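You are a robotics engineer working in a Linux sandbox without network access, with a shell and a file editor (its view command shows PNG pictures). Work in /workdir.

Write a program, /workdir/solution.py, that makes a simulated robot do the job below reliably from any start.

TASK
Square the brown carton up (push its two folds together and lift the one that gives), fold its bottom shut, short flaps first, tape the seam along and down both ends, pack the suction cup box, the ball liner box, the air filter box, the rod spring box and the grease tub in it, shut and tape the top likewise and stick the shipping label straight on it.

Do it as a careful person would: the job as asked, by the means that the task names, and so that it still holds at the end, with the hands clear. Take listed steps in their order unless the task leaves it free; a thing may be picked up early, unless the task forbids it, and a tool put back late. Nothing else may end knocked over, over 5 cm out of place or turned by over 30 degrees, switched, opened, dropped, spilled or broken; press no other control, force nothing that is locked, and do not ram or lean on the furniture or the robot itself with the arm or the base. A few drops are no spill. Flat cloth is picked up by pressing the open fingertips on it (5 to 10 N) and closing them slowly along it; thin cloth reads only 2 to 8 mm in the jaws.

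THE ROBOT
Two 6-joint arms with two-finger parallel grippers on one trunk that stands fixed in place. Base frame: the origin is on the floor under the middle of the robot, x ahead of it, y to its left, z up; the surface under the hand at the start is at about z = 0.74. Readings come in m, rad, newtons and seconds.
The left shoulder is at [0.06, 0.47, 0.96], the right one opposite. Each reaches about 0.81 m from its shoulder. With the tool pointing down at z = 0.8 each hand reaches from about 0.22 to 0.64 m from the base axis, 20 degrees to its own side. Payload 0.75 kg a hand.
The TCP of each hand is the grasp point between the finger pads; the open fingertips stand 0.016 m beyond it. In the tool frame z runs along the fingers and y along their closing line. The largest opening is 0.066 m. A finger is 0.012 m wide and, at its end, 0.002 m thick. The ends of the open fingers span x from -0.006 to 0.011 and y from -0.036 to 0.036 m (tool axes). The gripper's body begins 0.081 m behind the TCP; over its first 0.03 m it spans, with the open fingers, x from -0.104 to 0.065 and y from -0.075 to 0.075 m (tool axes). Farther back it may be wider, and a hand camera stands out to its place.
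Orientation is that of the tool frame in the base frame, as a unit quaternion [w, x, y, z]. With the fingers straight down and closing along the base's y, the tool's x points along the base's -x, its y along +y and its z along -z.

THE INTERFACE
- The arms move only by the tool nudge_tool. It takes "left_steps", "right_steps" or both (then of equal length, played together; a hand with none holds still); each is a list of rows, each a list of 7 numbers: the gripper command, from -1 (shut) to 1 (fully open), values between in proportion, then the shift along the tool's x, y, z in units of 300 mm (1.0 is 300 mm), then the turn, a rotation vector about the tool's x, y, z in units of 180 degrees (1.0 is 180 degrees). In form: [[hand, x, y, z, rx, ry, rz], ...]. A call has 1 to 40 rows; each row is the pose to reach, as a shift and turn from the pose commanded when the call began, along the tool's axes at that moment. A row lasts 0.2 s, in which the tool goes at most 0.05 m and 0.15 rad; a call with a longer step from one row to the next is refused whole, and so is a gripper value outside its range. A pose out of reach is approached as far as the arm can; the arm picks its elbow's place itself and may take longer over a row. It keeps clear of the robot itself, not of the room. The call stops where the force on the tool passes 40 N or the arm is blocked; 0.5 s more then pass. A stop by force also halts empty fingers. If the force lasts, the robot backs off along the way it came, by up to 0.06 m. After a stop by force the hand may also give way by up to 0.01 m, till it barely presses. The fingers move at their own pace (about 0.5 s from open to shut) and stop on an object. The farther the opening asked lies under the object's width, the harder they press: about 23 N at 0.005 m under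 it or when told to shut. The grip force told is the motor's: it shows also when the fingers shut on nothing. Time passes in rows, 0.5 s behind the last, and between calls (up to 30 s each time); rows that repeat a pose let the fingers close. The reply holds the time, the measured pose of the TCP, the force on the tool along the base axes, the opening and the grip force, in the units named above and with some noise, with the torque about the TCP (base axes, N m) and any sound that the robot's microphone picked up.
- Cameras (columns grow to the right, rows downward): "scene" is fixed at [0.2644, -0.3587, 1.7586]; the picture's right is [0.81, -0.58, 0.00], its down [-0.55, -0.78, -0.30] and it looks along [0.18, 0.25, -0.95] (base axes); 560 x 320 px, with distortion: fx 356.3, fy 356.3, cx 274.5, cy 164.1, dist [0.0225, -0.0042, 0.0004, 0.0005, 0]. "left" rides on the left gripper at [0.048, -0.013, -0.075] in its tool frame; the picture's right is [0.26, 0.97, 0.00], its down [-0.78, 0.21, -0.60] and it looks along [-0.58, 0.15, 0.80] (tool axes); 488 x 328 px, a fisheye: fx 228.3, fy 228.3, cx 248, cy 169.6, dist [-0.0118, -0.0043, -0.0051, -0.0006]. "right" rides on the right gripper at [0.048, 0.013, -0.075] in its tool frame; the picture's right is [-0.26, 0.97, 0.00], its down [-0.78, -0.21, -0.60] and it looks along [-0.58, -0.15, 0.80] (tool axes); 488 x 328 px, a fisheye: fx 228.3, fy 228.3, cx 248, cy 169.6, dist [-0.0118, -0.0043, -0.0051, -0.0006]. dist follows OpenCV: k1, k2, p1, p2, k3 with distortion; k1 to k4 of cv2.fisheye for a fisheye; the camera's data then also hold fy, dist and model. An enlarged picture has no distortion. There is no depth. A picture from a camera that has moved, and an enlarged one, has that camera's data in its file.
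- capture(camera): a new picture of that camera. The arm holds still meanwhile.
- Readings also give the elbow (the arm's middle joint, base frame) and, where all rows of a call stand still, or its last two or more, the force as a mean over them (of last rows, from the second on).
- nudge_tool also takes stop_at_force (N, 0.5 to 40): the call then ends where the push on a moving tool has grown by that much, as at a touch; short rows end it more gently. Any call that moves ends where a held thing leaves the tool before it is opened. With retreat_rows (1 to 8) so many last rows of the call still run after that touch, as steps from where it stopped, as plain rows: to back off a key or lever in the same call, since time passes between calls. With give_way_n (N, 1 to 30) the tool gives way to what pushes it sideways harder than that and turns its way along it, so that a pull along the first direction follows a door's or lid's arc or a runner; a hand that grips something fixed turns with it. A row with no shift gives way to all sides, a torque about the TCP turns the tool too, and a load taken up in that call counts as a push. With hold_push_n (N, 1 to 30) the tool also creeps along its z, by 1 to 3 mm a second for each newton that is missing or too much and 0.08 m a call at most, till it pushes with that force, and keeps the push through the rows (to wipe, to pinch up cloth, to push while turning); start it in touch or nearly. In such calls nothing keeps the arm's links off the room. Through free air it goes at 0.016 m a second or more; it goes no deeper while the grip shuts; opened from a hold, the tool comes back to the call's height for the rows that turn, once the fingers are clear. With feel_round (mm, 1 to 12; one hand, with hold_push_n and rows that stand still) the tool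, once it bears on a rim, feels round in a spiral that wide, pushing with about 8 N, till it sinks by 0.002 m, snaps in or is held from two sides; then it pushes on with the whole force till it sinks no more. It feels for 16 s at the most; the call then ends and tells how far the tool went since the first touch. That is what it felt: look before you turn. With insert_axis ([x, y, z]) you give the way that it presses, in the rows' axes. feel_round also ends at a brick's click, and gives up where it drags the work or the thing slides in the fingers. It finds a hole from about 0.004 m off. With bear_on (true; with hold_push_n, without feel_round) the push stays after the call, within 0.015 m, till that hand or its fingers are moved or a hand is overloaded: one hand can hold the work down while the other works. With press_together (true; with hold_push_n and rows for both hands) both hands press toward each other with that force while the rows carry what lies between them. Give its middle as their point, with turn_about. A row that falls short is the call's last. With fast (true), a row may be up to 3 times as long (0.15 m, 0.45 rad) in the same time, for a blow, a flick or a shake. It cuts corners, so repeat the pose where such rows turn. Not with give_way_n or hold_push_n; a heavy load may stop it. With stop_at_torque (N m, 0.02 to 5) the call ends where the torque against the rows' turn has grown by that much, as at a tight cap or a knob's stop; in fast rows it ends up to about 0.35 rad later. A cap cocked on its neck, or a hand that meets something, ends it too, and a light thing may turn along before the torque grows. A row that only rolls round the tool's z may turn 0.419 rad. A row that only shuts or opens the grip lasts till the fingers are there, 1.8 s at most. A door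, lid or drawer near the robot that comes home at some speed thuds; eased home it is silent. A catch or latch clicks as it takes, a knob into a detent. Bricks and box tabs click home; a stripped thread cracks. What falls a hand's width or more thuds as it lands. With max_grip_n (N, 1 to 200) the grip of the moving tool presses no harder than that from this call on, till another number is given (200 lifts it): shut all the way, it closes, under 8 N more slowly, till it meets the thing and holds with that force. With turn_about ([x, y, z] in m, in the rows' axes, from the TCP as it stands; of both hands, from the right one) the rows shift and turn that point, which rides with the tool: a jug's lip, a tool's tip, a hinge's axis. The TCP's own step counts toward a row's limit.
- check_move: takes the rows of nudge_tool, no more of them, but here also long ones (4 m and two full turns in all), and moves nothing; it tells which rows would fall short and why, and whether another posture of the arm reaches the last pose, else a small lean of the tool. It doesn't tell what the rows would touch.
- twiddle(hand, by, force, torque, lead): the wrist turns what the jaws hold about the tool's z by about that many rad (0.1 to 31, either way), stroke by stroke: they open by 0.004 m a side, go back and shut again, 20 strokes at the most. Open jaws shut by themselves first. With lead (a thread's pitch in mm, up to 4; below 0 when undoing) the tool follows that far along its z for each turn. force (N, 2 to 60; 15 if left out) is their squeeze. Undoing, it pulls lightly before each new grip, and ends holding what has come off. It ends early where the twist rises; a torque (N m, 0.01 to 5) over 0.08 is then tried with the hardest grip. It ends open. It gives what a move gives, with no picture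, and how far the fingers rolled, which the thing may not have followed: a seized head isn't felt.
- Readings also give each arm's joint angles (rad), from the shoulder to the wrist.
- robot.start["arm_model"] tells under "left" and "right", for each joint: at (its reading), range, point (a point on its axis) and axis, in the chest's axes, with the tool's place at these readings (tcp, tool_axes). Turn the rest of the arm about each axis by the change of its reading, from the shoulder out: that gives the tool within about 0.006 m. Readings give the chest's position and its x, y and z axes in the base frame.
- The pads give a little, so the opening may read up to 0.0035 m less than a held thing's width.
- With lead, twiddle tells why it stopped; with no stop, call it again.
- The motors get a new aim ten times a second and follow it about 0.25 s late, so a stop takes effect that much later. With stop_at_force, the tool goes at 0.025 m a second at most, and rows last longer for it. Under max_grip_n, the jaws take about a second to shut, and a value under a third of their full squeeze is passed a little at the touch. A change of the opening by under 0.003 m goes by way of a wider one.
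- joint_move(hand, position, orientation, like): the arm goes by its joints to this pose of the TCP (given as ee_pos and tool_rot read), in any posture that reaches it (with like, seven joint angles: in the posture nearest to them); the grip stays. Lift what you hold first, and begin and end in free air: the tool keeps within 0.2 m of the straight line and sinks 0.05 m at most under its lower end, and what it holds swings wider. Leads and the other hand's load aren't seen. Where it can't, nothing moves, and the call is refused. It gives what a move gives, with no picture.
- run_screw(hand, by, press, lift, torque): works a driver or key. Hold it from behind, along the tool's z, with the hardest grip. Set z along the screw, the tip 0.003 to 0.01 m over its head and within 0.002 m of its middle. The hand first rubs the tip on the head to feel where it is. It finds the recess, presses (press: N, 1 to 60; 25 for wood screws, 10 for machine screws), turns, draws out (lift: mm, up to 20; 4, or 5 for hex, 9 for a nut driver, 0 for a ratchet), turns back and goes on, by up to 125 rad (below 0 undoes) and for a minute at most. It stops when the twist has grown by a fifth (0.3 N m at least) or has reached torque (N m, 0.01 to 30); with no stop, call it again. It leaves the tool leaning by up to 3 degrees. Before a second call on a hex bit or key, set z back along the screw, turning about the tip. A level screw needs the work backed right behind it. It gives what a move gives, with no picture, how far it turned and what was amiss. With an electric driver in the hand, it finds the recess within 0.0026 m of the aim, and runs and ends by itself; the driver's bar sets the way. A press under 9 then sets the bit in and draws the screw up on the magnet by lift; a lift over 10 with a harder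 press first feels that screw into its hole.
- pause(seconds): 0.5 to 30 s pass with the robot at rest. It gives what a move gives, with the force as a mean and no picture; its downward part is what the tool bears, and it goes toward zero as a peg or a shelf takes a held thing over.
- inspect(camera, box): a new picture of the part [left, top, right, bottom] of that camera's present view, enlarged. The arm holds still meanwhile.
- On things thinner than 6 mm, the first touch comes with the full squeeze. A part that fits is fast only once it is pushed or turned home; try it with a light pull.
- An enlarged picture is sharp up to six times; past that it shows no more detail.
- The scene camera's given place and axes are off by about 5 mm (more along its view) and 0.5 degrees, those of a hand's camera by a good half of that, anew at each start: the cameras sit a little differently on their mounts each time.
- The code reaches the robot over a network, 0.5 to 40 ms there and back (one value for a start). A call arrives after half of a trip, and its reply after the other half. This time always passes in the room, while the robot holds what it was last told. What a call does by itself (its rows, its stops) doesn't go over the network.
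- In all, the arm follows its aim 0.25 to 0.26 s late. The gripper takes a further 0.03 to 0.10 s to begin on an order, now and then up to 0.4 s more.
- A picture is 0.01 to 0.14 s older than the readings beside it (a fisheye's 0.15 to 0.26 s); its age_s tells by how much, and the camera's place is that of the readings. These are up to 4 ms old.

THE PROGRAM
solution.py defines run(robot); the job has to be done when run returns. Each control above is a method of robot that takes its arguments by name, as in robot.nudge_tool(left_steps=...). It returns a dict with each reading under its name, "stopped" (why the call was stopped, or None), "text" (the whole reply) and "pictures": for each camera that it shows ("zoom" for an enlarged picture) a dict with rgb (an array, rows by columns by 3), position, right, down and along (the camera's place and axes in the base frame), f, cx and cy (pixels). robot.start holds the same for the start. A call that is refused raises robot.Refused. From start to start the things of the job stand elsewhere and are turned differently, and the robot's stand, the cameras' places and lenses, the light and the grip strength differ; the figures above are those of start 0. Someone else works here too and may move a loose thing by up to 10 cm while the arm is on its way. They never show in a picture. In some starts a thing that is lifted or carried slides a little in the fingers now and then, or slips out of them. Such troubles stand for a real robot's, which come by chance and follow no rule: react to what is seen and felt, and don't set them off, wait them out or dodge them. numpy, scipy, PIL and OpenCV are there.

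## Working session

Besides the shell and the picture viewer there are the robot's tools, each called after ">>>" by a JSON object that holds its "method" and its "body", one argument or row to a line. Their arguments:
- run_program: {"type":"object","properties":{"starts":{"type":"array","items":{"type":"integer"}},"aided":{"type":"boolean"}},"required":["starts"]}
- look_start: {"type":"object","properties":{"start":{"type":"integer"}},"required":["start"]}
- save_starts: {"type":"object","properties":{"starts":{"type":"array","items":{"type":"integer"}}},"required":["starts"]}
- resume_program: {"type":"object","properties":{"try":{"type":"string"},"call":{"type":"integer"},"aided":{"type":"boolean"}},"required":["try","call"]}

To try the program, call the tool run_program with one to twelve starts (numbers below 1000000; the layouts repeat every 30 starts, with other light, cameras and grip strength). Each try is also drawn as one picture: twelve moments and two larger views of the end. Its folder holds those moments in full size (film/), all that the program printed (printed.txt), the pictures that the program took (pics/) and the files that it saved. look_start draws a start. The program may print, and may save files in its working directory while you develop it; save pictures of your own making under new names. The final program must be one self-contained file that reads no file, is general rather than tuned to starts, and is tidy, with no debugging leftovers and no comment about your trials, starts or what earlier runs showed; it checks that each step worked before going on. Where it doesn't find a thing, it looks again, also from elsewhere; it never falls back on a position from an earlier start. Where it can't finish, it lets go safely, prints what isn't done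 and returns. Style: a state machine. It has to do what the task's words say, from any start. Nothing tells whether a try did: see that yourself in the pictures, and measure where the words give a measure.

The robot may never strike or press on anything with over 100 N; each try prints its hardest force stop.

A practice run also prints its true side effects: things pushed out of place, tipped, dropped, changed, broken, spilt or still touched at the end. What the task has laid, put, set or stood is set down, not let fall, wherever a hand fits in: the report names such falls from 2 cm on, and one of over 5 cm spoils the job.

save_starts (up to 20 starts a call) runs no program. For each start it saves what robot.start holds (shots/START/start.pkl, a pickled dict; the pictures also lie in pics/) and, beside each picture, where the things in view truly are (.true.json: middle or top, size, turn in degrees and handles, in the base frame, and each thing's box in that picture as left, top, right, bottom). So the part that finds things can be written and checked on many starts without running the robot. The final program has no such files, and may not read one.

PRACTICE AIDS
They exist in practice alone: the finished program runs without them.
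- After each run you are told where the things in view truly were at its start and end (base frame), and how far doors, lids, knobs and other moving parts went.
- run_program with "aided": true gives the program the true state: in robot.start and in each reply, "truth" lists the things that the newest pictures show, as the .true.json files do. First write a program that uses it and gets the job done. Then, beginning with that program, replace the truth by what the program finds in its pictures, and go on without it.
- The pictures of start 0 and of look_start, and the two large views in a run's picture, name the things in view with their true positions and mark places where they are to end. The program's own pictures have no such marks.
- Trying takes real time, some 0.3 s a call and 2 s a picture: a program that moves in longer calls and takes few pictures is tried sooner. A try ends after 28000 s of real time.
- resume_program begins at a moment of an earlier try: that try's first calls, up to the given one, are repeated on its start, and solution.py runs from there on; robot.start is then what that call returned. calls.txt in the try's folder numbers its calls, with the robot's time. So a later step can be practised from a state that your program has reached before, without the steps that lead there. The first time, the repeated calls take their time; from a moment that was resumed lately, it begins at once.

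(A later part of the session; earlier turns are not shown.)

```bash
cd /workdir; wc -l f/*.py; ls runs | tail -15; for s in 27 43 18; do d=runs/073_start$s; echo "## $d"; grep -v "^TRUE" $d/out.txt | cut -c1-220 | tail -40; done
```

```text
   141 f/a_geometry.py
   320 f/b_arms.py
   123 f/c_things.py
   435 f/d_vision.py
   396 f/e_moves.py
   394 f/f_bench.py
   558 f/g_job.py
   163 f/z_dev.py
  2530 total
072_start6
072_start7
072_start8
073_start18
073_start21
073_start22
073_start25
073_start26
073_start27
073_start28
073_start29
073_start39
073_start40
073_start43
073_start47
## runs/073_start27
== 0 survey t=0 cpu=1
  1 s L (331 359 1036) lag(1 -1 2) F(3 -3 2) w66 >> C(420 -122 823)106 CUP(348 71 760)2/0 FILT(411 160 760)-168/0 GREA(491 184 759)-0/0 LINE(314 177 755)-60/0 SHIP(598 128 815)-83/0 SPRI(438 74 754)-117/0 TEAL(385 362 75
  2 s R (331 -460 1066) lag(0 0 2) F(3 1 2) w66 >> CLOT(645 370 752)-90/0 GUN(464 -494 769)22/0
  4 SEE goods teal(341 74)E(-7 3) green(305 180)E(-9 3) blue(404 162)E(-7 2) red(431 77)E(-7 3) yellow(483 187)E(-8 3)
survey: the label is not to be seen
== 5 survey t=3 cpu=1
  7 SEE goods teal(340 74)E(-8 3) green(305 180)E(-9 3) blue(402 163)E(-9 3) red(430 77)E(-8 3) yellow(482 187)E(-9 3)
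survey: the label is not to be seen
== 8 survey t=3 cpu=1
  10 SEE goods teal(340 74)E(-8 3) green(305 180)E(-9 3) blue(402 163)E(-9 3) red(429 77)E(-9 3) yellow(482 187)E(-9 3)
survey: the label is not to be seen
Not done: the job stopped at "survey", at the carton's bottom with 0 goods packed.
== 11 end t=3 cpu=2
## runs/073_start43
== 0 survey t=0 cpu=0
  1 s L (331 359 1036) lag(0 -1 2) F(4 -2 2) w66 >> C(347 -193 823)108 CUP(341 102 760)13/0 FILT(548 158 760)-81/0 GREA(506 80 759)-0/0 LINE(435 176 755)127/0 SHIP(651 92 815)-108/0 SPRI(531 8 754)-86/0 TEAL(435 362 750)
  2 s R (171 -300 1036) lag(1 -0 2) F(2 1 2) w66 >> bb0
  4 SEE goods teal(338 104)E(-3 2) green(432 180)E(-3 4) blue(544 160)E(-4 2) red(529 11)E(-2 3) yellow(503 84)E(-3 4)
survey: the label is not to be seen
  6 s R (331 -459 1061) lag(1 1 -2) F(-4 1 -3) w66 >> GUN(525 -497 769)7/0 bt0
== 6 survey t=6 cpu=1
  7 s R (172 -300 1035) lag(2 -1 2) F(2 1 2) w66 
  9 SEE goods teal(338 104)E(-3 2) green(432 179)E(-3 3) blue(544 160)E(-4 2) red(528 11)E(-3 3) yellow(503 83)E(-3 3)
survey: the label is not to be seen
  11 s R (330 -459 1062) lag(-0 1 -2) F(-3 1 -3) w66 
== 11 survey t=10 cpu=1
  12 s R (172 -301 1036) lag(1 -1 2) F(2 2 2) w66 
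  14 SEE goods teal(338 104)E(-3 2) green(432 179)E(-3 3) blue(544 160)E(-4 2) red(528 11)E(-3 3) yellow(503 83)E(-3 3)
survey: the label is not to be seen
  16 s R (331 -459 1062) lag(0 1 -2) F(-3 1 -3) w66 
Not done: the job stopped at "survey", at the carton's bottom with 0 goods packed.
== 16 end t=14 cpu=2
## runs/073_start18
  197 m L (450 -19 750) lag(-2 -2 2) F(-5 9 7) w0 | R (481 -287 755) lag(4 -1 7) F(5 5 8) w0 >> C(408 -111 823)96
  198 m L (450 -18 754) lag(-3 -1 -3) F(1 -3 -3) w0 | R (478 -288 756) lag(1 -2 -1) F(4 2 -3) w0 
  199 m L (450 -20 826) lag(-3 -3 -3) F(-1 -1 -3) w0 | R (477 -288 828) lag(1 -2 -1) F(-1 -0 -3) w0 
== 199 make_room t=265 cpu=19
  200 s L (331 359 1036) lag(1 -1 2) F(4 -3 0) w0 
  201 SEE goods teal(334 121)E(3 2) green(485 221)E(3 4) blue(541 126)E(2 4) red(447 128)E(3 3) yellow(390 223)E(2 3)
  202 SEE tape gun (550 -487 772) yaw 16.0 ERR (8 6) 1.0 tilt 0 q 0.00 cpu 0.1
  203 s R (61 -158 1035) lag(1 1 1) F(2 4 2) w0 
  204 SEE flat carton (446 12) yaw -83.6 angle 2 ERR~ 1.4 true fb0 lb0 q 0.59 cpu 0.3
== 204 slide_flat t=269 cpu=21
== 204 square_up t=269 cpu=21
  205 s L (444 28 842) lag(-1 1 2) F(-5 4 1) w0 
  207 s R (491 -396 840) lag(-1 -1 0) F(-5 0 0) w0 
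  208 m L (447 27 772) lag(2 -0 2) F(1 -1 2) w66 | R (491 -395 772) lag(-1 -1 2) F(1 0 2) w66 
  209 m L (446 28 759) lag(1 0 1) F(-0 1 3) w66 
  210 m L (445 28 743) lag(1 0 4) F(-5 7 6) w66 
  211 m L (447 27 742) lag(2 -0 7) F(-9 10 10) w66 
  212 m L (447 27 743) lag(2 -1 -1) F(4 -4 -3) w66 
  213 m R (491 -395 758) lag(-1 -1 0) F(0 0 2) w66 
  214 m R (490 -395 742) lag(-2 -1 3) F(-5 0 11) w65 
  215 m R (490 -395 742) lag(-2 -1 7) F(-9 -2 18) w65 
  216 m R (490 -395 742) lag(-2 -0 -1) F(0 0 -1) w66 
  217 m L (447 28 743) lag(2 -0 2) F(2 -2 1) w66 
  218 m L (451 22 743) lag(5 7 2) F(-9 20 11) w66 | R (489 -381 743) lag(-2 1 1) F(1 -10 -1) w66 >> C(406 -106 823)96
  219 m L (452 19 743) lag(5 4 3) F(-3 20 10) w66 | R (489 -382 772) lag(-1 -4 -0) F(4 -17 -3) w66 >> C(406 -102 832)96
  220 m L (452 19 743) lag(5 4 2) F(-4 21 10) w66 | R (490 -376 809) lag(0 -4 2) F(1 -16 -1) w66 >> C(406 -94 842)96
  221 m L (452 18 743) lag(6 3 2) F(-2 21 11) w66 | R (490 -382 774) lag(0 -5 1) F(2 -22 3) w66 >> C(407 -103 832)96
  222 m L (452 18 743) lag(6 3 2) F(-2 21 10) w66 | R (490 -377 809) lag(1 -5 2) F(0 -21 0) w66 >> C(406 -94 842)96
  223 m L (452 17 743) lag(6 2 2) F(-0 23 10) w66 | R (490 -383 774) lag(0 -6 1) F(4 -23 3) w66 >> C(407 -103 832)96
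  STOP stopped in row 4 (right hand): the arm was blocked (hand on something outside); the commanded pose is now the 
  224 m L (451 17 744) lag(-0 -0 -0) F(-0 2 0) w66 | R (493 -381 782) lag(-0 1 0) F(1 1 2) w66 >> C(408 -111 823)96
square_up: stopped in row 4 (right hand): the arm was blocked (hand on something outside); the commanded pose is now the measured one
  225 m L (454 15 749) lag(2 -1 5) F(3 -1 -3) w66 
  226 m L (451 32 849) lag(2 -3 10) F(-0 0 -3) w66 
  227 s L (331 358 1035) lag(0 -1 1) F(4 -2 1) w66 >> TEAL(436 410 791)-90/0
  228 m R (492 -381 781) lag(-1 0 -1) F(0 1 -4) w66 
  229 m R (494 -386 884) lag(0 1 2) F(0 -1 -3) w66 >> TEAL(435 412 750)-91/0
  231 s R (331 -459 1066) lag(1 1 2) F(4 -0 2) w66 
Not done: the job stopped at "square_up", at the carton's bottom with 0 goods packed.
== 231 end t=315 cpu=21
```

```bash
cd /workdir; cat f/d_vision.py
```

```text
# ---------------------------------------------------------------- pictures

# hue, its tolerance and the least strength, in the plane of log(red / green) and log(green / blue)
TINTS = {'teal': (174, 14, 0.28), 'green': (142, 16, 0.25), 'blue': (235, 20, 0.3), 'red': (6, 20, 0.45),
         'yellow': (82, 11, 0.62), 'tape': (58, 24, 0.66)}
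SHADE = {'teal': 14, 'green': 16}
DEPTHS = V(0.0005, 0.001, 0.002, 0.004)[:, None, None]
BINS = 12


def ramp(value):
    return np.clip(value + 0.5, 0, 1).astype(np.float32)


def sample(image, uv):
    points = uv.reshape(-1, 2).astype(np.float32)
    padded = np.resize(points, (len(points) // 1000 + 1, 1000, 2)) if len(points) > 1000 else points[None]
    return cv2.remap(image, padded, None, cv2.INTER_LINEAR).ravel()[:len(points)].reshape(uv.shape[:-1])


class Picture:
    """A picture, the true place of its camera, and which pixels the arms leave free."""

    def __init__(self, data, turn, shift, blockers=()):
        self.data, self.size = data, V(*data['rgb'].shape[1::-1])
        self.focal, self.middle = V(data['f'], data.get('fy', data['f'])), V(data['cx'], data['cy'])
        self.fisheye, self.dist = data.get('model') == 'fisheye', data.get('dist', np.zeros(5))
        self.place(turn, shift)
        self.rgb = cv2.GaussianBlur(data['rgb'].astype(np.float32), (0, 0), 0.7)
        log = np.log(self.rgb + 8)
        self.colour = np.dstack([log.mean(2), log[..., 0] - log[..., 1], log[..., 1] - log[..., 2]])
        self.free, self.cache = np.ones(log.shape[:2], np.float32), {}
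        if blockers:
            grid = np.dstack(np.meshgrid(*[np.linspace(0, n, int(n / 5)) for n in self.size]))
            hidden = Solids(blockers).hide(self.eye + 1.5 * self.rays(grid).reshape(-1, 3), self.eye, 0.003)
            self.free = cv2.resize(1 - hidden.reshape(grid.shape[:2]).astype(np.float32), log.shape[1::-1])
        if self.fisheye:
            fingers = self.tint('dark') * ramp((0.25 - np.hypot(self.colour[..., 1], self.colour[..., 2])) / 0.1)
            self.free *= 1 - cv2.dilate(cv2.erode(fingers, np.ones((5, 5))), np.ones((11, 11)))
        self.free[:3] = self.free[-3:] = self.free[:, :3] = self.free[:, -3:] = 0

    def place(self, turn, shift):
        self.eye = self.data['position'] + shift
        self.axes = turn @ np.column_stack([self.data[name] for name in ('right', 'down', 'along')])

    def stretch(self, r):
        k = self.dist
        return 1 + r * r * (k[0] + r * r * (k[1] + r * r * (k[2] + r * r * k[3] if self.fisheye else k[4])))

    def project(self, points):
        local = (points - self.eye) @ self.axes
        side = np.linalg.norm(local[..., :2], axis=-1, keepdims=True) + 1e-12
        r = np.arctan2(side, local[..., 2:]) if self.fisheye else side / np.maximum(local[..., 2:], 1e-3)
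        return self.middle + self.focal * local[..., :2] / side * r * self.stretch(np.minimum(r, 1.5))

    def rays(self, uv):
        plane = (uv - self.middle) / self.focal
        r = seen = np.linalg.norm(plane, axis=-1, keepdims=True) + 1e-12
        for _ in range(6):
            r = seen / self.stretch(np.minimum(r, 1.5))
        angle = r if self.fisheye else np.arctan(r)
        return np.concatenate([plane / seen * np.sin(angle), np.cos(angle)], -1) @ self.axes.T

    def on_plane(self, uv, z):
        ray = self.rays(uv)
        return self.eye + ray * (z - self.eye[2]) / ray[..., 2:]

    def tint(self, name, slack=0):
        """How far each pixel has a colour, from 0 to 1; with slack, also as it looks in the shade."""
        if (name, slack) not in self.cache:
            light, a, b = self.colour.transpose(2, 0, 1)
            strength = np.hypot(a, b)
            if name == 'dark':
                level = ramp((48 - self.rgb.max(2) + 0.65 * self.rgb.min(2)) / 36)
            elif name == 'white':
                level = ramp((light - 4.85) / 0.5) * ramp((0.2 - strength) / 0.1)
            else:
                hue, tolerance, least = TINTS[name]
                off = abs(wrap(np.degrees(np.arctan2(b, a)) - hue + slack / 2))
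                glare = np.interp(self.rgb.max(2), (180, 250), (1, 1 if name == 'tape' else 0.6))
                level = ramp((tolerance + slack - off) / 8) * ramp((strength - least * glare) / 0.2)
            if name != 'dark':
                filled = np.zeros_like(level)
                for contour in cv2.findContours((level > 0.4).astype(np.uint8), cv2.RETR_EXTERNAL, cv2.CHAIN_APPROX_SIMPLE)[0]:
                    hull = cv2.convexHull(contour)
                    if cv2.contourArea(contour) > 0.55 * cv2.contourArea(hull) > 0:
                        cv2.fillConvexPoly(filled, hull, 1.0)
                level = np.maximum(level, cv2.erode(filled, np.ones((3, 3))))
            self.cache[name, slack] = level
        return self.cache[name, slack]

    def blobs(self, tint, z):
        """The patches of a colour, laid on a level plane: middle and area."""
        mask = cv2.morphologyEx((self.tint(tint) * self.free > 0.5).astype(np.uint8), cv2.MORPH_CLOSE, np.ones((3, 3)))
        found = []
        for contour in cv2.findContours(mask, cv2.RETR_EXTERNAL, cv2.CHAIN_APPROX_SIMPLE)[0]:
            if cv2.contourArea(contour) > 20 and self.rays(contour[:, 0])[:, 2].max() < -0.2:
                moments = cv2.moments(cv2.convexHull(self.on_plane(contour[:, 0], z)[:, :2].astype(np.float32) * 1000))
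                found.append((V(moments['m10'], moments['m01']) / moments['m00'] / 1000, moments['m00'] / 1e6))
        return found

    def outline(self, vertices, loose=0):
        """Points on a convex body's outline, and outward steps of one metre; not between the last loose vertices."""
        uv = self.project(vertices)
        first = cv2.convexHull(uv.astype(np.float32), returnPoints=False)[:, 0]
        second = np.roll(first, -1)
        side = uv[second] - uv[first]
        ends = np.r_[0, np.cumsum(np.linalg.norm(side, axis=1) * (np.minimum(first, second) < len(uv) - loose))]
        marks = (np.arange(72) + 0.5) / 72 * ends[-1]
        n = np.searchsorted(ends, marks) - 1
        points = uv[first[n]] + side[n] * ((marks - ends[n]) / np.diff(ends)[n])[:, None]
        normals = side[n, ::-1] * V(1, -1) / np.linalg.norm(side[n], axis=1, keepdims=True)
        return points, normals * self.focal[0] / norm(vertices.mean(0) - self.eye)

    def contrast(self, tint, points, normals):
        """For points of an outline: by how much more the colour shows inside than outside, and whether they are in view."""
        level, free = self.tint(tint, SHADE.get(tint, 0)), sample(self.free, points)
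        steps = DEPTHS.reshape(-1, *[1] * points.ndim) * normals
        return (sample(level, points - steps) - sample(level, points + steps)).mean(0) * free, free

    def match(self, tint, vertices):
        """How well a body of one colour fits, and how much of its outline is in view."""
        points, normals = self.outline(vertices)
        contrast, free = self.contrast(tint, points, normals)
        step = normals / norm(normals[0])
        inner, outer = (cv2.remap(self.colour, (points + s * step).astype(np.float32)[None], None, cv2.INTER_LINEAR)[0] for s in (-1, 1))
        sharp = np.linalg.norm(inner - outer, axis=1) * sample(self.tint(tint, SHADE.get(tint, 0)), points - 4 * step) * free
        return (contrast + np.sqrt(sharp)).mean() / 1.6, free.mean()

    def edges(self, blur):
        """For each direction across it, how much of an edge runs through each pixel: up to 0.9, below 0 on bare ground."""
        if blur not in self.cache:
            smooth = cv2.GaussianBlur(self.colour * np.float32([1, 4, 3]), (0, 0), blur)
            gx, gy = (cv2.Sobel(smooth, cv2.CV_32F, *order) * (blur + 0.7) / 8 for order in ((1, 0), (0, 1)))
            xx, xy, yy = (gx * gx).sum(2), (gx * gy).sum(2), (gy * gy).sum(2)
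            free = self.free * (1 - cv2.dilate(cv2.erode(ramp((self.tint('dark') - 0.6) * 5) * ramp(
                (0.2 - np.hypot(self.colour[..., 1], self.colour[..., 2])) / 0.05), np.ones((5, 5))), np.ones((11, 11))))
            layers = []
            for c, s, _ in map(heading, np.arange(BINS) * 180 / BINS):
                across = np.maximum(c * c * xx + 2 * c * s * xy + s * s * yy, 0)
                strength = np.maximum(np.sqrt(across) - 1.5 * np.sqrt(np.maximum(xx + yy - across, 0)), 0)
                layers.append((strength / (strength + 0.04) - 0.1) * free)
            self.cache[blur] = np.vstack(layers).astype(np.float32)
        return self.cache[blur]

    def support(self, points, runs, blur, shifts=None):
        """How much of an edge shows at points of lines that run a given way; with shifts, for each of them."""
        uv = self.project(points)
        run = self.project(points + 0.001 * runs) - uv
        layer = np.round((np.arctan2(run[:, 1], run[:, 0]) / math.pi + 0.5) * BINS) % BINS
        if shifts is not None:
            uv = uv + sum(shifts[:, n, None, None] * (self.project(points + 0.01 * axis) - uv) / 0.01
                          for n, axis in enumerate((AHEAD, LEFT)))
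        return sample(self.edges(blur), np.clip(uv, 0, self.size - 1) + layer[:, None] * V(0, self.size[1]))


def climb(score, start, steps, scales=(4, 2, 1, 0.5, 0.25)):
    """The nearest peak of a score."""
    x = np.array(start, float)
    best = score(x)
    for scale in scales:
        for _ in range(8):
            before = best
            for step in np.vstack([np.diag(steps), -np.diag(steps)]) * scale:
                if step.any() and (value := score(x + step)) > best:
                    x, best = x + step, value
            if best == before:
                break
    return x


def grid(reach, step):
    line = np.arange(-reach, reach + step / 2, step)
    return np.dstack(np.meshgrid(line, line)).reshape(-1, 2)


# ---------------------------------------------------------------- finding things

def fit_room(picture):
    """The table's near edge, its left edge, and boxes for the table, the wall and what else stands there for good."""
    def plan(image, xs, ys):
        """An image laid on the table, with no value where it is hidden."""
        uv = picture.project(np.stack(np.meshgrid(xs, ys, [TABLE], indexing='ij'), -1)[:, :, 0])
        return np.ma.masked_where(sample(picture.free, uv) < 0.9, sample(image, uv))

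    def edge(line, rows):
        """Where wood begins along a line."""
        level = np.ma.median(rows, axis=1)
        steps = [level[n:n + 4].mean() - level[n - 4:n].mean() for n in range(4, len(line) - 4)]
        return line[4 + np.argmax([step or 0 for step in steps])]

    wood = picture.colour[..., 1] + picture.colour[..., 2]
    xs, ys = np.arange(0.17, 0.42, 0.005), np.arange(0.42, -0.05, -0.005)
    left = edge(ys, plan(wood, np.arange(0.4, 0.9, 0.01), ys).T)
    near = edge(xs, plan(wood, xs, left - np.arange(0.02, 0.85, 0.01)))
    xs, ys = np.arange(0.56, 0.95, 0.005), left - np.arange(0.2, 0.84, 0.01)
    bare = plan(wood, xs, ys)
    pale = (bare < np.ma.median(bare[:12]) / 2).filled(False) & (plan(picture.colour[..., 0], xs, ys) > 4.5).filled(False)
    sheet = cv2.morphologyEx(pale.astype(np.uint8), cv2.MORPH_OPEN, np.ones((3, 3)))
    fronts = np.column_stack([xs[sheet.argmax(0)], ys])[sheet.any(0)]
    room = [PLATFORM, block((near, 1.2), (left - 0.935, left), (0, TABLE)), block((near, 1.2), (left + 0.028, 1), (0, 0.81)),
            block((-0.5, 1.2), (left - 1.2, left - 0.935), (0, 2))]
    lines = [(np.abs(fronts @ heading(yaw)[:2] - away) < 0.008, yaw, away)
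             for yaw in range(-20, 21, 2) for away in np.arange(0.5, 0.9, 0.004)]
    on_line, yaw, away = max(lines, key=lambda line: line[0].sum())
    if on_line.sum() >= 12:
        span = fronts[on_line] @ heading(yaw + 90)[:2]
        axes = rotz(yaw) @ rot(LEFT, -BOARD_SLOPE)
        foot = heading(yaw) * away + heading(yaw + 90) * (span.min() + span.max()) / 2 + UP * TABLE
        room.append(Box(foot + axes @ V(0.2, 0, -0.04), axes, V(0.205, np.ptp(span) / 2 + 0.04, 0.045)))
    return near, left, room


def fit_good(picture, good, floor=TABLE):
    """The good's box, or None where it is not plainly seen."""
    def match(x):
        return picture.match(good.tint, good_shape(good, good_box(good, *x, floor)))

    found = []
    for middle, area in picture.blobs(good.tint, floor + good.size[2] / 1500):
        if 0.35 < area / (good.size[0] * good.size[1] / 1e6) < 2.8:
            yaw = max(range(0, 180, 10), key=lambda angle: match((*middle, angle))[0])
            x = climb(lambda x: match(x)[0], (*middle, yaw), V(0.001, 0.001, 0 if good == TUB else 2))
            score, seen = match(x)
            box = good_box(good, *x, floor)
            lid = picture.project(box.centre + (CORNERS * box.half * V(0.6, 0.6, 0)) @ box.axes.T + UP * box.half[2])
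            if seen > 0.55 and score > 0.35 * seen and sample(picture.tint(good.tint), lid).mean() > 0.5:
                found.append((score, tuple(x)))
    return good_box(good, *max(found)[1], floor) if found else None


def fit_label(picture, z=LABEL_Z):
    """The label at a height, as a flat box whose x points away from the robot, or None."""
    def box(x):
        return Box(V(x[0], x[1], z), rotz(x[2]), LABEL_HALF)

    def score(x):
        return picture.match('white', corners(box(x)))[0]

    found = []
    for middle, area in picture.blobs('white', z):
        if 0.5 < area / (4 * LABEL_HALF[0] * LABEL_HALF[1]) < 1.6:
            yaw = max(range(-90, 90, 5), key=lambda angle: score((*middle, angle)))
            found.append(climb(score, (*middle, yaw), V(0.001, 0.001, 1)))
    best = max(found, key=score, default=None)
    return box(best) if found and score(best) > 0.35 else None


def gun_match(picture, p, R, looks):
    return sum(picture.match(tint, p + shape @ R.T)[0] for tint, shape in looks)


def roll_lines(p, R, eye):
    """Points on the rims and sides of the tape roll that show from the eye, and the way that each line runs."""
    eye, points, runs = (eye - p) @ R - ROLL, [], []
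    ring = np.array([heading(angle) for angle in range(0, 360, 4)])
    for side in (1, -1):
        shown = ring[(ring @ eye > ROLL_RADIUS) | (side * eye[2] > 0.024)]
        tangent = heading(bearing(eye) + side * math.degrees(math.acos(ROLL_RADIUS / norm(eye * FLAT))))
        points += [ROLL_RADIUS * shown + UP * side * 0.024, ROLL_RADIUS * tangent + np.linspace(-0.022, 0.022, 12)[:, None] * UP]
        runs += [np.cross(UP, shown), np.tile(UP, (12, 1))]
    return p + (ROLL + np.vstack(points)) @ R.T, np.vstack(runs) @ R.T


def fit_gun(picture):
    """The pose of the tape gun as it lies on the table, or None."""
    def pose(x):
        return V(x[0], x[1], GUN_Z) - rotz(x[2]) @ ROLL, rotz(x[2])

    def score(x):
        return gun_match(picture, *pose(x), GUN_LOOKS)

    found = []
    for middle, area in picture.blobs('red', GUN_Z + 0.026):
        if 0.0025 < area < 0.006:
            yaw = max(range(-90, 90, 3), key=lambda angle: score((*middle, angle)))
            found.append(climb(score, (*middle, yaw), V(0.001, 0.001, 0.5)))
    best = max(found, key=score, default=None)
    return pose(best) if found and score(best) > 1.3 else None


def gun_shift(picture, p, R):
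    """How far the lying gun is off a pose, by its red parts."""
    def score(shift):
        return gun_match(picture, p + V(*shift, 0), R, GUN_LOOKS[::2])

    return V(*climb(score, max(grid(0.048, 0.008), key=score), V(0.001, 0.001)), 0)


def box_lines(boxes, eye, hiders=None):
    """Points on the long edges of thin boxes that show from the eye, and the way that each edge runs."""
    points, runs = [], []
    for box in boxes:
        for axis, other in ((0, 2), (2, 0)):
            line = np.linspace(-1, 1, int(box.half[axis] / 0.004) + 3)[1:-1, None] * box.half[axis] * box.axes[:, axis]
            for s, t in itertools.product((1, -1), repeat=2):
                points.append(box.centre + line + s * box.half[1] * box.axes[:, 1] + t * box.half[other] * box.axes[:, other])
                runs.append(np.broadcast_to(box.axes[:, axis], line.shape))
    points, runs = np.vstack(points), np.vstack(runs)
    shown = ~Solids(hiders or boxes).hide(points, eye, -0.0004)
    return points[shown], runs[shown]


def flat_lines(tube):
    """The outline of the flat carton and the slots between its flaps."""
    length, half = 2 * FLAT_HALF[0], FLAT_HALF[1]
    lines = [((0, -0.05), (0, 0.05)), ((length, -0.05), (length, 0.05))]
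    for s in (1, -1):
        lines += [((x, s * 0.055), (x, s * (half - 0.006))) for x in (0.003, 0.158, 0.164, length - 0.003)]
        lines += [((0.005, s * (half - 0.002)), (0.155, s * (half - 0.002))), ((0.168, s * half), (length - 0.005, s * half))]
    axes = rotz(tube.yaw)[:, :2]
    parts = [np.linspace(a, b, int(math.dist(a, b) / 0.006)) @ axes.T for a, b in lines]
    return (tube.fold + UP * 0.0085 + np.vstack(parts),
            np.vstack([np.broadcast_to(unit(part[-1] - part[0]), part.shape) for part in parts]))


def search(picture, guesses, lines, reach, blur=2.0):
    """Among these shapes, each shifted over the table by up to reach, the one whose edges show best."""
    shifts, found = grid(reach, 0.002 * blur if reach > 0.1 else 0.003), []
    for guess in guesses:
        scores = picture.support(*lines(guess), blur, shifts).sum(1)
        dx, dy = shifts[scores.argmax()]
        found.append((scores.max(), guess._replace(x=guess.x + dx, y=guess.y + dy)))
    return [shape for _, shape in sorted(found, reverse=True)]


def refine(picture, shape, lines, steps, scales=(2, 1, 0.4)):
    """The nearest fit of a shape's edges, its score, and the mean support of the edges that are in view."""
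    def score(x):
        return picture.support(*lines(type(shape)(*x)), 0.9).sum()

    shape = type(shape)(*climb(score, shape, steps, scales).tolist())
    free = sample(picture.free, picture.project(lines(shape)[0]))
    return score(shape), score(shape) / max(free.sum(), 0.4 * len(free)), shape


def fit_flat(picture, middle, reach, yaws):
    """The flat carton, sought round a place, or None."""
    guesses = [Tube(*(middle - heading(yaw) * FLAT_HALF[0])[:2], yaw, 2) for yaw in yaws]
    found = search(picture, guesses, flat_lines, reach, 3.0 if reach > 0.1 else 2.0)[:3]
    _, quality, tube = max(refine(picture, guess, flat_lines, V(0.001, 0.001, 0.3, 0), (4, 2, 1, 0.4)) for guess in found)
    return tube if quality > 0.32 else None


def fit_tube(picture, guess):
    """The opened carton as it lies, or None."""
    def lines(tube):
        return box_lines(tube.boxes(), picture.eye)

    found = search(picture, [guess._replace(yaw=guess.yaw + turn) for turn in range(-16, 17, 2)], lines, 0.06)[:4]
    _, quality, tube = max(refine(picture, tube, lines, V(0.001, 0.001, 0.4, 0)) for tube in found)
    return tube if quality > 0.22 else None


def fit_carton(picture, guess, flaps, reach, turn, least):
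    """The standing carton near a guess, or None; flaps gives the range of angles for each flap that is to be measured."""
    def lines(carton):
        return box_lines(carton.boxes(), picture.eye)

    def with_flaps(carton):
        for side, (low, high) in flaps.items():
            def score(option, side=side):
                points, runs = box_lines([option.flap(side)], picture.eye, option.boxes())
                return (picture.support(points, runs, 0.9) - 0.05).sum() if len(points) else 0

            carton = max((carton._replace(**{side: angle}) for angle in np.arange(low, high + 1, 2.0)), key=score)
        return carton

    guesses = [guess._replace(yaw=guess.yaw + angle) for angle in np.arange(-turn, turn + 1, 1.5)]
    steps = V(0.001, 0.001, 0.4, 0.7, *[1.5 * (side in flaps) for side in SIDES], 0)
    fits = [refine(picture, with_flaps(carton), lines, steps) for carton in search(picture, guesses, lines, reach)[:2]]
    carton = search(picture, [max(fits)[2]], lines, 0.012)[0]
    _, quality, carton = max(fits + [refine(picture, with_flaps(carton), lines, steps)])
    return with_flaps(carton) if quality > least else None


def taped(picture, points, across):
    """Whether the colour differs, at each of these points of the carton's middle line, from the bare card to its sides."""
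    steps = np.r_[np.linspace(-0.014, 0.014, 8), np.linspace(0.045, 0.07, 4), np.linspace(-0.07, -0.045, 4)]
    uv = picture.project(np.array(points)[:, None] + steps[:, None] * across)
    hue = np.stack([sample(picture.colour[..., n], uv) for n in (1, 2)])
    return tape_contrast(np.hypot(*(np.median(hue[..., :8], 2) - np.median(hue[..., 8:], 2)))).min() > 0.03


def tape_contrast(values):
    return values


def finger_shape(p, R, width, side):
    """The last 25 mm of a finger; the last four points are where it is cut off."""
    sections = [(x, side * (width / 2 + y), z) for xs, ys, z in (((-0.0013, 0.0057), (0, 0.002), 0.0163),
                                                                ((-0.0098, 0.0147), (0.002, 0.011), -0.009)) for x in xs for y in ys]
    return p + np.array(sections) @ R.T


def find_fingers(picture, p, R, width, reach):
    """Where the two fingertips show in a picture: (place in the tool frame, pixel) for each that is plainly seen."""
    outlines = [picture.outline(finger_shape(p, R, width, side), loose=4) for side in (1, -1)]
    scale = norm(outlines[0][1][0])

    def best(parts, shifts):
        scores = sum(picture.contrast('dark', points + shifts[:, None], normals)[0].mean(1) for points, normals in parts)
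        return shifts[scores.argmax()], scores.max()

    common, _ = best(outlines, grid(reach, 0.001) * scale)
    found = []
    for side, outline in zip((1, -1), outlines):
        shift, _ = best([outline], common + grid(0.005, 0.0005) * scale)
        shift, score = best([outline], shift + grid(0.0005, 0.000125) * scale)
        tip = V(0.002, side * width / 2, 0.012)
        if score > 0.35:
            found.append((tip, picture.project(p + R @ tip) + shift))
    return found


def solve_errors(arms, sights, touches):
    """The scene camera's turn and shift and both arms' joint offsets, from fingertips seen and the table touched."""
    def pose(x, hand, angles):
        return arms[hand].kin.pose(angles + x[6:].reshape(2, 6)[HANDS.index(hand)])

    def misfit(x):
        out = [x / np.r_[[0.007] * 3, 0.005, 0.005, 0.009, np.tile([0.012, 0.012, 0.012, 0.035, 0.035, 0.035], 2)] * 0.7]
        for hand, angles, picture, fingers in sights:
            p, R = pose(x, hand, angles)
            picture.place(rmat(x[:3]), x[3:6])
            out += [(picture.project(p + R @ tip) - uv) * norm(p - picture.eye) / picture.focal[0] / 0.0008 for tip, uv in fingers]
        for hand, angles in touches:
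            p, R = pose(x, hand, angles)
            out.append([(hand_points(p, R, 0)[:, 2].min() + 0.0005 - TABLE) / 0.0006])
        return np.concatenate(out)

    result = least_squares(misfit, np.zeros(18), loss='soft_l1', x_scale=0.01, max_nfev=40)
    return result.x, float(np.median(np.abs(misfit(result.x)[18:]))) * 0.0008
```

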